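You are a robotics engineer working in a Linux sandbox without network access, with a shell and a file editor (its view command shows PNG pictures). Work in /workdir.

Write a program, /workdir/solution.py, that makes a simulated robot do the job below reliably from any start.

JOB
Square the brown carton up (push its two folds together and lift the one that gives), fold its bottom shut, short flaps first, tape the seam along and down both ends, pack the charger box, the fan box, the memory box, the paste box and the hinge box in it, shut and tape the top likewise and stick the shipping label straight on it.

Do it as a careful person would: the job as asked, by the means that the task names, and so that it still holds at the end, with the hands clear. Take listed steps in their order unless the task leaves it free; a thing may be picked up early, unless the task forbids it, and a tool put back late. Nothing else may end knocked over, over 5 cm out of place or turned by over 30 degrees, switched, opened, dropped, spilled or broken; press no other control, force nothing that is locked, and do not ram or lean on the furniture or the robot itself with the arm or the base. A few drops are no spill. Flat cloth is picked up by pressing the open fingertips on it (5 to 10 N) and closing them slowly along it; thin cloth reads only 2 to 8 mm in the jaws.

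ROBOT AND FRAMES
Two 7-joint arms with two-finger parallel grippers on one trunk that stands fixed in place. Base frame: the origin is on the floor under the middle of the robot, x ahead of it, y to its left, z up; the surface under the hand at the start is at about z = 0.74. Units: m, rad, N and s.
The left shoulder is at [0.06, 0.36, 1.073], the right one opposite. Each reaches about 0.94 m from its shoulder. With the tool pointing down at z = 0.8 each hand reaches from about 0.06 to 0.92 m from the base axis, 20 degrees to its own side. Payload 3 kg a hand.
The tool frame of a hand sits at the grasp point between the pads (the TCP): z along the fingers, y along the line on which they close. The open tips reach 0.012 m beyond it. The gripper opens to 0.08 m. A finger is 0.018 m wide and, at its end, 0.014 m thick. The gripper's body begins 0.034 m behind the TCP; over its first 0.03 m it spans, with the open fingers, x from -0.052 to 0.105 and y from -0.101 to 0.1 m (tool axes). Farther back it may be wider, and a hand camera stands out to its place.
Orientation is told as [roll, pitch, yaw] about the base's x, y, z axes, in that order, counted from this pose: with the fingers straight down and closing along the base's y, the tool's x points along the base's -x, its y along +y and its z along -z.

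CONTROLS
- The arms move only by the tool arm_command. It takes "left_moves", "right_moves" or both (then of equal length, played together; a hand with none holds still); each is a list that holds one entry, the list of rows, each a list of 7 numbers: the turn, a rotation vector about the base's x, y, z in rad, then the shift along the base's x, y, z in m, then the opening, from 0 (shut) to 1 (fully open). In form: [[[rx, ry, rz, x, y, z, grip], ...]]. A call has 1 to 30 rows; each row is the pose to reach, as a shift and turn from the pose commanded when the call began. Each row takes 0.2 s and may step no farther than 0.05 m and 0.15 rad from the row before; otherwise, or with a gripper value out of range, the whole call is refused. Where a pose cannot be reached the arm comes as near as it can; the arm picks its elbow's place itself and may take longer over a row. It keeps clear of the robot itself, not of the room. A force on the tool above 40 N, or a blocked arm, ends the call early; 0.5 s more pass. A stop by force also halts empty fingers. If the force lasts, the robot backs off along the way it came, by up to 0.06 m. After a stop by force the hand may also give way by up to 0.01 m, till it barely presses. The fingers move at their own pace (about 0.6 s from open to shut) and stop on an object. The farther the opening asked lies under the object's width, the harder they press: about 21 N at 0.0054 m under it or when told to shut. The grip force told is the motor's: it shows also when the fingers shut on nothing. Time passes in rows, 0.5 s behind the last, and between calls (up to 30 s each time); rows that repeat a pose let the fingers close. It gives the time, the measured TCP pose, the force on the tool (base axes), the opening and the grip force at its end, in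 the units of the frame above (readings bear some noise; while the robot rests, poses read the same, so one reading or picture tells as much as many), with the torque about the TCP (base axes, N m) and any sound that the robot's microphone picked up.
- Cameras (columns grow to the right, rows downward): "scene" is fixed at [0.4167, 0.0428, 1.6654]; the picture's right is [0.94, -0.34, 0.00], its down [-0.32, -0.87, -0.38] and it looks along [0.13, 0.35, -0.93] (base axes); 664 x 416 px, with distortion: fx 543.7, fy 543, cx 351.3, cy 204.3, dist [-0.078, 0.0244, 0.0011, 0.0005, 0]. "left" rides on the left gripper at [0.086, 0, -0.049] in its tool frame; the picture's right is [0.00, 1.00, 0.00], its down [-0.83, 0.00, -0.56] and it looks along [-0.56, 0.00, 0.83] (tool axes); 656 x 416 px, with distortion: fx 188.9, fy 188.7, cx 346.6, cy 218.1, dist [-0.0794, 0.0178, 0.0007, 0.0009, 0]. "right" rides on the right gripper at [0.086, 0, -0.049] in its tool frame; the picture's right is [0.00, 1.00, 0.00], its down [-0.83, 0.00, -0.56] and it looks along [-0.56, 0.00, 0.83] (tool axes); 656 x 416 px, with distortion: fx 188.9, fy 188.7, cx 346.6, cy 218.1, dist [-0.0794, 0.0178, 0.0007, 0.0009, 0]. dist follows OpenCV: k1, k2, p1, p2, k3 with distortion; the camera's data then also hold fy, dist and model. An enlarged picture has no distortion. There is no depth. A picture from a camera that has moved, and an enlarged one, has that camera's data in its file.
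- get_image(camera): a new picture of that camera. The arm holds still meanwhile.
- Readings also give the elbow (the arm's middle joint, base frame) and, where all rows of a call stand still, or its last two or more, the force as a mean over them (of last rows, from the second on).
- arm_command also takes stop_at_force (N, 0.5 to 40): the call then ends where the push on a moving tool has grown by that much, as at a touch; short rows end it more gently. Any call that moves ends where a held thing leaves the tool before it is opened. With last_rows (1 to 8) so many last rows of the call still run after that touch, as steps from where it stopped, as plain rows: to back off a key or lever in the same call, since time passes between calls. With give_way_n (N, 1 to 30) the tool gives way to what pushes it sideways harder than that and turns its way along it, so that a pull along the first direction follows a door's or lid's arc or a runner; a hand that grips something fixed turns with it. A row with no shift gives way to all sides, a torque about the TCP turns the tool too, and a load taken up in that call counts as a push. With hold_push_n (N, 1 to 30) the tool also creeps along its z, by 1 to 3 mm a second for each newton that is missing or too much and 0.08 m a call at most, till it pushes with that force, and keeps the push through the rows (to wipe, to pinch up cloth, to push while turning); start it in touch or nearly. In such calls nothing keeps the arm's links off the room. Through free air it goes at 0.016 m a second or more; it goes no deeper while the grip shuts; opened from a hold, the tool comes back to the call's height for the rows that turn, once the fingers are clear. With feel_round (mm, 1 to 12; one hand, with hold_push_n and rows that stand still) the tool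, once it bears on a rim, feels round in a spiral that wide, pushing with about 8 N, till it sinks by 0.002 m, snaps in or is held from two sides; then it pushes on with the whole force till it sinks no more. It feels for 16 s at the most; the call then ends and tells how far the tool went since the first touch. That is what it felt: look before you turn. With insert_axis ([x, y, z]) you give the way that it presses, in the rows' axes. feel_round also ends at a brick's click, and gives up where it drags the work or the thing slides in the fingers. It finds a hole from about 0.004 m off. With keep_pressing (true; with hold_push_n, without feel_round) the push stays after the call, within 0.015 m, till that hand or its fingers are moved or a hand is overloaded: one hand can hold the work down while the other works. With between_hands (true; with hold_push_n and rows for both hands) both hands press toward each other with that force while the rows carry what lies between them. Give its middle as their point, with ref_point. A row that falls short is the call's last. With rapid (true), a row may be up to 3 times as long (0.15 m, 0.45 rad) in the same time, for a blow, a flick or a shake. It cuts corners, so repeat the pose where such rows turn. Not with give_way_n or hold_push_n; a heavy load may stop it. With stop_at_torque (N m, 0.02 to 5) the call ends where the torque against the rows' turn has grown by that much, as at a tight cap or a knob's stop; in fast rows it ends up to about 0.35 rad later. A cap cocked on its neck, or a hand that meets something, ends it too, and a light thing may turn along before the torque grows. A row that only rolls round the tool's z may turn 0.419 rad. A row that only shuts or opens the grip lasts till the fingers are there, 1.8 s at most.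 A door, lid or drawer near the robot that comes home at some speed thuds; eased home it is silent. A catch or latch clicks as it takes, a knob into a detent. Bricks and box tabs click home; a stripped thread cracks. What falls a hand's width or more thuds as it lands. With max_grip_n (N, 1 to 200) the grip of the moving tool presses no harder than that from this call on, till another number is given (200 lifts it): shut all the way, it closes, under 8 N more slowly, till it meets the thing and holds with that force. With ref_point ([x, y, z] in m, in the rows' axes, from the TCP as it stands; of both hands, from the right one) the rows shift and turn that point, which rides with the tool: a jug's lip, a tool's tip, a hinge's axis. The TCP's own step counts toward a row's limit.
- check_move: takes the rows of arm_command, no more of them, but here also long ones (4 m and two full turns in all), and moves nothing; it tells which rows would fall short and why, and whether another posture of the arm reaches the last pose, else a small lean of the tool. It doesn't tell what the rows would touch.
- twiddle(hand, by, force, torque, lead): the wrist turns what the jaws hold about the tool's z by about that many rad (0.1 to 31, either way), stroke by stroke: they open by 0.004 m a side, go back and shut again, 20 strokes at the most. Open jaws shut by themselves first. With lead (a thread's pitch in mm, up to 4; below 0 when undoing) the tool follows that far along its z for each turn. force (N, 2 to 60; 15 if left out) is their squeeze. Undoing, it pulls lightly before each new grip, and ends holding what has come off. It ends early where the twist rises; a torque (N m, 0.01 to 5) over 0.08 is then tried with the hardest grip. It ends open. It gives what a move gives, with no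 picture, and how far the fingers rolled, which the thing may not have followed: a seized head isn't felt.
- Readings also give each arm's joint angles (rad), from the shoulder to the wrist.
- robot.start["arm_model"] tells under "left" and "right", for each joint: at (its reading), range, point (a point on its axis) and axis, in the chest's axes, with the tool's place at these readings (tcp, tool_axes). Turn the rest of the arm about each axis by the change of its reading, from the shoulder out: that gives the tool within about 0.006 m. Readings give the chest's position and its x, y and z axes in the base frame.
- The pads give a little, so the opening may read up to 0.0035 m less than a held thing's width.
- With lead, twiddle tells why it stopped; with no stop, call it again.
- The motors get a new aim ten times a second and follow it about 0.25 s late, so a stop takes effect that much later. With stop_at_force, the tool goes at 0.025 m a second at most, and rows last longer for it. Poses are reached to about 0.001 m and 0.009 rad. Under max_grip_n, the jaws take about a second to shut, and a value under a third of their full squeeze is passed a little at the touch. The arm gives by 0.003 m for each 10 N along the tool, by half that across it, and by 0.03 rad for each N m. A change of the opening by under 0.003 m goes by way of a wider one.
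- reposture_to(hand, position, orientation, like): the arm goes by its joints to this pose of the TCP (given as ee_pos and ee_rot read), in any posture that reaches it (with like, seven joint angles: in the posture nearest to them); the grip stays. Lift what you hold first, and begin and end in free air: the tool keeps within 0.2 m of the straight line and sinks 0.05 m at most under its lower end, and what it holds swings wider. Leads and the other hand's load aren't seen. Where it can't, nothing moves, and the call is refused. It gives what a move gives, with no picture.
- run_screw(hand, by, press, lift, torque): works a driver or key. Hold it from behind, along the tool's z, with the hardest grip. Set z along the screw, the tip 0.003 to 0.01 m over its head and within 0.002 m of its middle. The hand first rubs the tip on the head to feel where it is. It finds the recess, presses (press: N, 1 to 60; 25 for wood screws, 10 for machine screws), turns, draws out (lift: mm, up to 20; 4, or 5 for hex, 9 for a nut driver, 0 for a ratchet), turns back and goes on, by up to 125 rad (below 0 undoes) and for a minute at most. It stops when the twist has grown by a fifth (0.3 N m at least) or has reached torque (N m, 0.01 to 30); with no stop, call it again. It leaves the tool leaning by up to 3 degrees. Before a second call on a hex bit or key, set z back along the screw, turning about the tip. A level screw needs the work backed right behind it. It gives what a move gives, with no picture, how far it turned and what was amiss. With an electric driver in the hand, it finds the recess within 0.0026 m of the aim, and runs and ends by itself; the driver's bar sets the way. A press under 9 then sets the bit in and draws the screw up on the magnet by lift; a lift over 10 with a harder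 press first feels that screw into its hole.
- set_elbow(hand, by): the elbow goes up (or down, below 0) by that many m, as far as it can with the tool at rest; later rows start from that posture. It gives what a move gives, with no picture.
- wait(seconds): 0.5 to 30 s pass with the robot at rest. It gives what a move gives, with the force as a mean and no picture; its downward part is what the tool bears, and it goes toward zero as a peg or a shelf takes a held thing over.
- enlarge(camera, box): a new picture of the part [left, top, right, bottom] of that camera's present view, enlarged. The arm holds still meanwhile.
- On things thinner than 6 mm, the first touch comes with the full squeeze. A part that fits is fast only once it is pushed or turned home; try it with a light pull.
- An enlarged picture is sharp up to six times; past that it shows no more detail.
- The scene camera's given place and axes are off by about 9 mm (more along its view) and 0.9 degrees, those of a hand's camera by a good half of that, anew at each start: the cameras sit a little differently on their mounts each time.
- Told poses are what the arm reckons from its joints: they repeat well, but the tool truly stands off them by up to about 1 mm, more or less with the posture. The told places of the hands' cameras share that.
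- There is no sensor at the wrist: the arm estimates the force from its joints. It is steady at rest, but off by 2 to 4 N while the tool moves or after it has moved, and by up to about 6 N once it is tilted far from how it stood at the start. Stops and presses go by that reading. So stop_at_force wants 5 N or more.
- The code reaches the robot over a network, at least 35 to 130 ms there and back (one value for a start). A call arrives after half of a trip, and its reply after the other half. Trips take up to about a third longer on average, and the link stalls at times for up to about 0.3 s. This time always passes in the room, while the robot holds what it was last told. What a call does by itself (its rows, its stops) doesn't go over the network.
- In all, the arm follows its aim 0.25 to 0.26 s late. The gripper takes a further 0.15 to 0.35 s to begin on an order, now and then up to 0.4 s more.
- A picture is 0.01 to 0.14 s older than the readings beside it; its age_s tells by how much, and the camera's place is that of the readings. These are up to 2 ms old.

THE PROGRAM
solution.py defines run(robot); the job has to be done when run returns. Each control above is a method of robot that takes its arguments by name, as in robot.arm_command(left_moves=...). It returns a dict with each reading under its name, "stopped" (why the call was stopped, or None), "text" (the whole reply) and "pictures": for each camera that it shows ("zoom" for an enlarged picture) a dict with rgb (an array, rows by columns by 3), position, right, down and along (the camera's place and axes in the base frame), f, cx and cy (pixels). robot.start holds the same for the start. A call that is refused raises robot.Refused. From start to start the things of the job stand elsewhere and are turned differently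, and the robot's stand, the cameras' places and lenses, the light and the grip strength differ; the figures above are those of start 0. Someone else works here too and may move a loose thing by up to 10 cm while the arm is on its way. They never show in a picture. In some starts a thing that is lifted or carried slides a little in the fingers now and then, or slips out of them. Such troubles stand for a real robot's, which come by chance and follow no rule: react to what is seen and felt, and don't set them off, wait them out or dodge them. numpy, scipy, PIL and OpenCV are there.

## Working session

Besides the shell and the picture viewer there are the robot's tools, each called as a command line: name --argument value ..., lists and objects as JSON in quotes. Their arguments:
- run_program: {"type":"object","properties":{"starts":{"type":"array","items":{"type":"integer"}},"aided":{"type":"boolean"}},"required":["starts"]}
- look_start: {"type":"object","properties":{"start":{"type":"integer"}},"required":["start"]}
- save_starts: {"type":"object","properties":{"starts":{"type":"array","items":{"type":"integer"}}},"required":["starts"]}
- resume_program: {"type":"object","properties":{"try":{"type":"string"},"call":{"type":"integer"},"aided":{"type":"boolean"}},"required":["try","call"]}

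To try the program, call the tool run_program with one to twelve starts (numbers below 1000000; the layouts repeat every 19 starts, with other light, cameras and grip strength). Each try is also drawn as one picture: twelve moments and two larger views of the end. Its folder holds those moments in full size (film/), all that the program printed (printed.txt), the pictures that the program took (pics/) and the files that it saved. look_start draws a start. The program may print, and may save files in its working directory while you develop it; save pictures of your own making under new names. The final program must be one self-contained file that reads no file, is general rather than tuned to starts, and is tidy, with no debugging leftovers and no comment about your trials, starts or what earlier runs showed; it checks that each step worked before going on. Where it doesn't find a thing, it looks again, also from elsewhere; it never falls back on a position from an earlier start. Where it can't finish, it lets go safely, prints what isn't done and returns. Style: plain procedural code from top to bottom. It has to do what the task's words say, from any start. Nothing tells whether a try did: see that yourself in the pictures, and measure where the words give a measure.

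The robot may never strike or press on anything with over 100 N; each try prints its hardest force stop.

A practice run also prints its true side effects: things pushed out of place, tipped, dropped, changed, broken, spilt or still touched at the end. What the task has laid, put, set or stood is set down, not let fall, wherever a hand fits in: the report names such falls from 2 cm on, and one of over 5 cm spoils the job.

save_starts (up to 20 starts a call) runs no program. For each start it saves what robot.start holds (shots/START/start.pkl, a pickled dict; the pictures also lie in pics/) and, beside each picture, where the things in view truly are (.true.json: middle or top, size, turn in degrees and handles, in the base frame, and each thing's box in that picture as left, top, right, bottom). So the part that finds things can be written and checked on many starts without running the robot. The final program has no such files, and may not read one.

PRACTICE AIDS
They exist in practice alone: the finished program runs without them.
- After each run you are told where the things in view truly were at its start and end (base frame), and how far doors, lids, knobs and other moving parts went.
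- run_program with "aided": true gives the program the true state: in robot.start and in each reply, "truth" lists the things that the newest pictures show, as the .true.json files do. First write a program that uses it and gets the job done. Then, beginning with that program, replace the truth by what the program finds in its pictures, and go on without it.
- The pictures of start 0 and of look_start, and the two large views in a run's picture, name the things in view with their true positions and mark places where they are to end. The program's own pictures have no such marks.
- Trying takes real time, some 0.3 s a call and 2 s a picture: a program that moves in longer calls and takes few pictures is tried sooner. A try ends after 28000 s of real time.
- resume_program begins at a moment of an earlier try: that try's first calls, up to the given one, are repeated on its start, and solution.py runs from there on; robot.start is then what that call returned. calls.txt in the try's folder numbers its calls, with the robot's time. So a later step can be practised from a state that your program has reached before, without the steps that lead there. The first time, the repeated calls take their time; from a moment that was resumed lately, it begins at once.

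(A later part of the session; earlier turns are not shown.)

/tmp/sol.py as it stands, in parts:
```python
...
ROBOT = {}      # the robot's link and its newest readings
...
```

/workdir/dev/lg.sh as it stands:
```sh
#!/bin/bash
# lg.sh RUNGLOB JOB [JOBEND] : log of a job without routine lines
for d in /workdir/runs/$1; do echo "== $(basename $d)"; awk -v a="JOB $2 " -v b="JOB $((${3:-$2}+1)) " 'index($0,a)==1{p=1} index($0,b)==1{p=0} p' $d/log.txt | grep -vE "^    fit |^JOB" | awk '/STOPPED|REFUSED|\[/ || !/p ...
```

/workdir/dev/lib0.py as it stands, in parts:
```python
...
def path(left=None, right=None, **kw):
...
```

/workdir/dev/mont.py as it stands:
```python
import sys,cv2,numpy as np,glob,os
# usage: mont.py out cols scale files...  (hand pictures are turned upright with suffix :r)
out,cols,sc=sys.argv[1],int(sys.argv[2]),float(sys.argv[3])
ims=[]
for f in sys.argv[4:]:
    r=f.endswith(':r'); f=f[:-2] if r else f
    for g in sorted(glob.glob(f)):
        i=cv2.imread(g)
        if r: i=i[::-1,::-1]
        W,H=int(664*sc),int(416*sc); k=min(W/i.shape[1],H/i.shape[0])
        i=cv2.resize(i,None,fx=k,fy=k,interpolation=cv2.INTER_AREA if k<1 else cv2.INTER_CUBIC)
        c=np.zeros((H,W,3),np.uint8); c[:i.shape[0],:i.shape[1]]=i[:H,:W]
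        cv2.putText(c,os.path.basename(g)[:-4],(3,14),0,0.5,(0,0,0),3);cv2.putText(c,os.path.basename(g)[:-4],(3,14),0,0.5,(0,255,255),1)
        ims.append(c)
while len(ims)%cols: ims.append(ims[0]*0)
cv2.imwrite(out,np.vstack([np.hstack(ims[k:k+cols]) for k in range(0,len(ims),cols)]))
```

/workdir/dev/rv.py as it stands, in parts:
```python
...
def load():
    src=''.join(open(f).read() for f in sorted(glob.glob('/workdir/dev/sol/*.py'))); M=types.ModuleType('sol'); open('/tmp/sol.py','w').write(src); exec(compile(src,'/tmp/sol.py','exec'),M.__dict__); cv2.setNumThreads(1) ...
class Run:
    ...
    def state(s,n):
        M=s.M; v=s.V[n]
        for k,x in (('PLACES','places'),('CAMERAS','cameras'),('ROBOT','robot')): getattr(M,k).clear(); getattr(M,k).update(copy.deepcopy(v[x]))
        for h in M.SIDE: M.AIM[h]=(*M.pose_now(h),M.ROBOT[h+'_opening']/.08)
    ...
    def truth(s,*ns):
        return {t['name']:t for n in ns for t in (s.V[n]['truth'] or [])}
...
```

View /workdir/v/a.png

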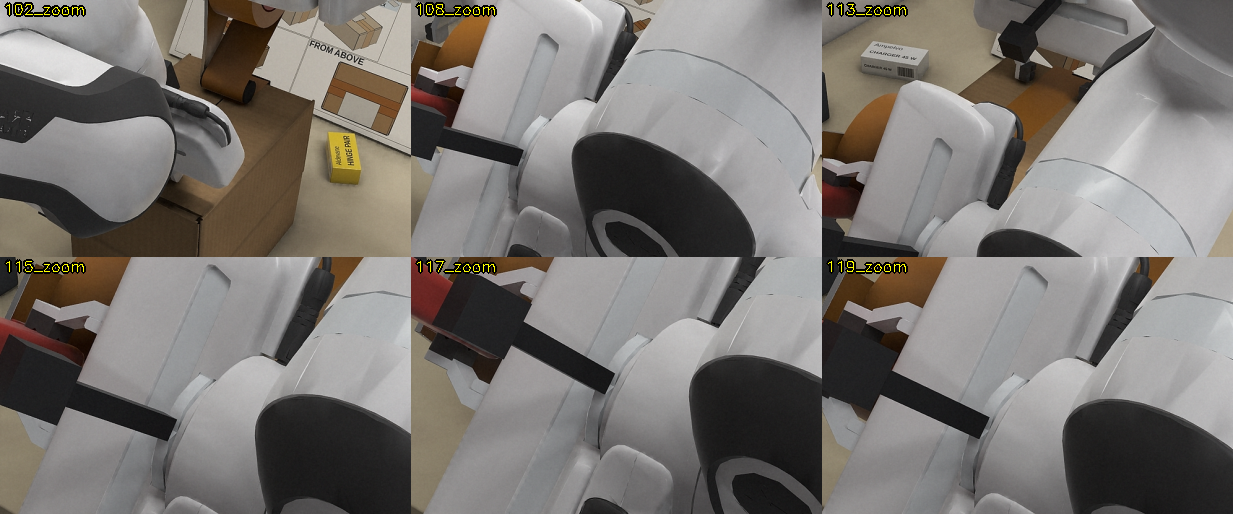

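```bash
cd /workdir
W=170 dev/lg.sh 033_start9 3 | tail -n +33 | head -32 | sed 's/mv run_tape//g'; tail -8 runs/033_start9/log.txt | cut -c1-170;  python3 - <<'E'
import sys; sys.path.insert(0,'/workdir/dev')
from rv import *
R=Run('033_start9')
for n in R.V:
    t=R.truth(n).get('red tape gun')
    if t and n>80: print(n,R.V[n]['camera'][0],t['centre'],t['yaw'],t['tilt'],end='; ')
E
python3 dev/mont.py v/a.png 2 0.9 $(ls runs/0{08,09,10,17,18}_start*/pics/*right.png 2>/dev/null| grep -v 000_ | tail -4)
```

```text
#115 t300 rp run_tape:3<tape_shut:3 r q(0.5,-0.1,0.0,2.3,0.0,0.9,0.3) dq0.07
#116 t302 rp run_tape:3<tape_shut:3 l q(0.9,-0.4,-0.6,2.5,-0.2,1.1,-2.7) dq0.02
#118 t305 mv take_gun:2 |r e(1,0,-1) F(2,-1,0) o48.0
    locate True gun (0.5547,-0.1079,9.6) ERR(1,1) -0.4  
#120 t307 mv take_gun:5 |r F(1,-1,-1) o48.0
#121 t309 mv take_gun:6 |r F(2,0,1) o48.0
#122 t310 mv take_gun:7 |r F(3,0,1) o22.0
#123 t312 mv take_gun:9 |r e(-1,0,0) F(2,0,-4) o22.0
#124 t319 :8 |l e(0,-1,5) F(1,1,14) o42.8 |r e(1,0,0) F(-1,-1,-5) o22.0
#125 t321 :8 |l e(0,-1,5) F(1,1,14) o42.8 |r e(0,0,1) F(-1,0,-4) o22.0
#126 t323 :10 |r e(1,-1,0) F(2,0,-6) o22.0
#127 t324 :10 |r e(2,-1,-1) F(2,0,-5) o22.4
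#128 t325 :10 |r e(1,-2,0) F(3,0,-5) o22.4
#129 t327 :10 |r e(1,-1,0) F(3,0,-5) o22.6
#130 t333 :17 |l F(0,0,-1) o44.0 |r F(-1,-1,-2) o22.0
#131 t340 :17 |l F(1,0,0) o44.0 |r e(0,0,1) F(-2,-1,2) o22.0
#132 t347 :17 |l e(1,0,5) F(-2,-1,12) o58.8 |r F(-1,0,-4) o22.0
#133 t350 :17 |l e(1,0,5) F(-1,0,11) o58.8 |r e(-1,0,0) F(-1,0,-4) o22.0
#134 t351 :19 |r F(-3,0,-5) o22.0
#135 t352 :19 |r e(-4,2,1) F(-8,2,-2) o22.0
#136 t353 :19 |r e(-6,3,3) F(-12,1,2) o22.0
#137 t354 :19 |r e(-8,4,5) F(-16,1,7) o22.4
#138 t358 :21 |l F(1,0,-1) o43.6 |r F(-2,1,-6) o22.0
#139 t362 mv put_gun_back:1 |r e(0,-1,1) F(1,0,-3) o22.0
#140 t365 mv put_gun_back:2 |r e(0,0,1) F(-1,-1,0) o22.0
#141 t368 mv put_gun_back:3 |r e(0,-1,2) F(1,1,-1) o48.0
#142 t370 mv put_gun_back:4 |r e(0,-1,0) F(2,0,-2) o48.0
    locate True bottom (0.4803,0.2101,-8.6,2.4,82.9,81.5,72.5,54.7) ERR(-3,2) -0.6 bbf=53 bw=93 fbf=53 ftf=2 lbf=89 lw=87 rbf=92 rw=87 
    shows bottom 0.49 
    shows bottom 0.70 
#148 t380 rp run_tape:3<tape_shut:3 r q(0.2,-0.1,0.2,2.3,0.0,0.9,0.3) dq0.15
#149 t383 rp run_tape:3<tape_shut:3 l q(-0.3,-0.5,0.5,2.5,0.2,1.1,-3.3) dq0.07
<run_path>.Trouble: right hand out of reach, approached as far as the arm can row 28 (row 28: joint 5 at its end (1 is at the shoulder); short by 0.006 m and 0.035 rad)

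#169 t432 mv let_go:7 |l e(1,-1,6) F(-0,1,6) o78.8
#170 t433 mv let_go:8 |l e(-2,0,-4) F(0,-0,-0) o79.6
#171 t436 mv let_go:6 |r e(-1,0,108) F(-3,1,-2) o22.0 STOPPED stopped in row 11 (right hand): the force on the tool changed by as much as was asked; the commanded pose no
#172 t438 mv let_go:7 |r e(1,-0,-1) F(-0,0,-0) o80.0 [heard: thud, thud]
#173 t440 mv let_go:8 |r e(1,-0,-0) F(0,-1,-1) o80.0
RETURNED job 3
81 r [0.552, -0.111, 0.769] 10.0 0; 86 r [0.552, -0.111, 0.769] 10.0 0; 113 l [0.554, -0.109, 0.769] 10.0 0; 114 r [0.554, -0.109, 0.769] 10.0 0; 119 r [0.554, -0.109, 0.769] 10.0 0; 146 l [0.555, -0.108, 0.769] 10.0 0; 147 r [0.555, -0.108, 0.769] 10.0 0; 152 r [0.555, -0.108, 0.769] 10.0 0; 166 s [0.284, 0.255, 1.039] 17.0 102; 167 l [0.284, 0.255, 1.039] 17.0 102; 168 r [0.284, 0.255, 1.039] 17.0 102; 
```

View /workdir/v/a.png

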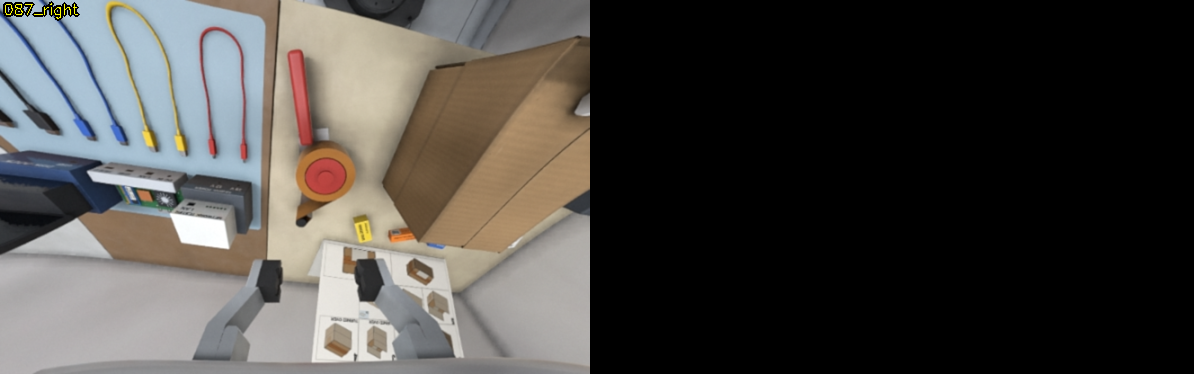

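```bash
cd /workdir && python3 - <<'E'
import sys; sys.path.insert(0,'/workdir/dev')
from rv import *
R=Run('033_start9'); R.state(166); print({k:v for k,v in R.M.ROBOT.items() if 'joint' not in k and k not in('arm_model',)})
s=pickle.load(open('shots/9/start.pkl','rb')); print(s.keys()); print(s.get('text','')[:1500])
E
grep -h "run_tape:10" runs/034_start2/log.txt | cut -c1-150; grep -n "heard\|roller\|T \[" runs/017_start13/log.txt runs/018_start13/log.txt runs/029_start13/log.txt runs/030_start13/log.txt | cut -c6-140 | head -50
```

```text
{'stopped': None, 'time_s': 428.7, 'left_ee_pos': [0.5459, 0.1998, 0.9223], 'left_ee_rot': [0.0, -0.168, 2.997], 'left_force': [-1.7, -0.4, 13.8], 'left_ft_torque': [-0.14, 0.06, 0.11], 'left_opening': 0.0584, 'left_grasp_force': 0.2, 'left_elbow': [0.212, 0.3779, 1.361], 'right_ee_pos': [0.2408, 0.2433, 1.0516], 'right_ee_rot': [1.571, 0.675, -0.124], 'right_force': [-1.9, -0.7, -4.8], 'right_ft_torque': [-0.05, 0.08, -0.12], 'right_opening': 0.0222, 'right_grasp_force': 20.6, 'right_elbow': [0.2539, -0.3061, 1.33], 'chest position': [-0.0005, -0.0001, 1.0731], 'chest axes': [[1.0, 0.0, 0.0003], [0.0, 1.0, 0.0001], [-0.0003, -0.0001, 1.0]], 'left_mean force': [0.71, -0.06, -0.01], 'right_mean force': [2.29, 1.01, -0.59], 'right hand out of reach, approached as far as the arm can': 'row 28 (row 28: joint 5 at its end (1 is at the shoulder); short by 0.006 m and 0.035 rad)'}
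dict_keys(['stopped', 'text', 'time_s', 'left_ee_pos', 'left_ee_rot', 'left_force', 'left_ft_torque', 'left_opening', 'left_grasp_force', 'left_joint angles', 'left_elbow', 'right_ee_pos', 'right_ee_rot', 'right_force', 'right_ft_torque', 'right_opening', 'right_grasp_force', 'right_joint angles', 'right_elbow', 'chest position', 'chest axes', 'pictures', 'arm_model'])
time_s: 0.0
left_ee_pos: [0.4559, 0.4375, 0.9806]
left_ee_rot: [0.002, -0.002, 0.002]
left_force: [0.0, 0.0, 0.0]
left_ft_torque: [0.0, 0.0, 0.0]
left_opening: 0.08
left_grasp_force: 0.0
left_joint angles: [-0.216, -0.304, 0.023, 2.655, 0.009, 0.789, -0.199]
left_elbow: [0.0449, 0.3552, 1.3989]
right_ee_pos: [0.4831, 0.044, 0.9821]
right_ee_rot: [0.0, 0.0, 0.0]
right_force: [0.0, 0.0, 0.0]
right_ft_torque: [0.0, 0.0, 0.0]
right_opening: 0.08
right_grasp_force: 0.1
right_joint angles: [0.679, 0.209, 0.086, 2.04, -0.023, 0.894, 0.778]
right_elbow: [0.1692, -0.263, 1.365]
chest position: [-0.0002, 0.0, 1.0731]
chest axes: [[1.0, 0.0, 0.0], [0.0, 1.0, 0.0], [0.0, 0.0, 1.0]]
#99 t241 mv run_tape:10 |r e(1,-0,-0) F(6,1,-6) o22.1 T(0.0,-0.6,0.4) g25
#101 t242 mv run_tape:10 |r e(1,-1,1) F(5,3,-5) o22.1 T(-0.2,-0.7,0.1) g25
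#103 t244 mv run_tape:10 |r e(1,-1,0) F(7,1,-4) o22.1 [heard: rip] T(-0.2,-0.7,0.2) g25
017_start13/log.txt:20:   roller [ 0.0117 -0.0005 -0.05  ]
017_start13/log.txt:27:   roller [ 0.0081  0.0004 -0.0002]
017_start13/log.txt:34:   roller [0.0008 0.0005 0.0087]
017_start13/log.txt:41:   roller [-0.0494 -0.0001  0.0092]
018_start13/log.txt:2:     heard rip
018_start13/log.txt:4:   roller [-0.0101  0.0003  0.0105]
018_start13/log.txt:6:     heard rip
018_start13/log.txt:8:   roller [-0.0479  0.0011  0.0104]
018_start13/log.txt:11:   roller [-0.0501 -0.0002  0.0294]
018_start13/log.txt:13:     heard rip
018_start13/log.txt:15:   roller [-0.0086  0.0007  0.0101]
018_start13/log.txt:17:     heard rip
018_start13/log.txt:19:   roller [-0.0449  0.0014  0.01  ]
018_start13/log.txt:22:   roller [-0.0494  0.      0.0298]
030_start13/log.txt:16:     heard rip, snap, rip
030_start13/log.txt:17:   roller [ 0.1273 -0.0008 -0.0429]
030_start13/log.txt:19:     heard rip, rip
030_start13/log.txt:20:   roller [0.0665 0.001  0.011 ]
030_start13/log.txt:25:     heard rip, rip, rip, rip, rip
030_start13/log.txt:27:     heard rip, rip
030_start13/log.txt:28:   roller [-0.1072  0.0005  0.0099]
030_start13/log.txt:32:     heard rip
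030_start13/log.txt:33:   roller [-0.1224  0.0004 -0.0725]
030_start13/log.txt:37:   roller [-0.1225  0.0005 -0.0718]
030_start13/log.txt:39:   roller [-0.1239  0.0011 -0.0719]
030_start13/log.txt:41:   roller [-0.128   0.0027 -0.0716]
030_start13/log.txt:43:   roller [-0.1296  0.0039 -0.0698]
030_start13/log.txt:45:   roller [-0.1454 -0.0001 -0.0735]
030_start13/log.txt:48:     heard snap
```

```bash
cd /workdir && ls && ls dev dev/sol && wc -l dev/sol/*.py
```

```text
__pycache__
dev
pics
runs
shots
solution.py
start0
v
dev:
build.py
d.sh
devtail.py
dry.py
dry2.py
dry_stubs.py
ed.py
evalv.py
exp.py
exp_label.py
exp_pack.py
exp_packT.py
exp_survey.py
exp_tape019.py
fitik.py
geo.py
kin.py
last.sh
lg.sh
lib.py
lib0.py
mk.sh
mont.py
rv.py
sol
steps.py
tail.py
truth.pkl
truth.py
vtest.py

dev/sol:
10_base.py
20_arm.py
30_motion.py
40_vision.py
45_find.py
50_carton.py
55_tape.py
60_pack.py
70_label.py
90_run.py
  170 dev/sol/10_base.py
   78 dev/sol/20_arm.py
  229 dev/sol/30_motion.py
  213 dev/sol/40_vision.py
   71 dev/sol/45_find.py
  297 dev/sol/50_carton.py
  101 dev/sol/55_tape.py
  107 dev/sol/60_pack.py
   87 dev/sol/70_label.py
   39 dev/sol/90_run.py
 1392 total
```

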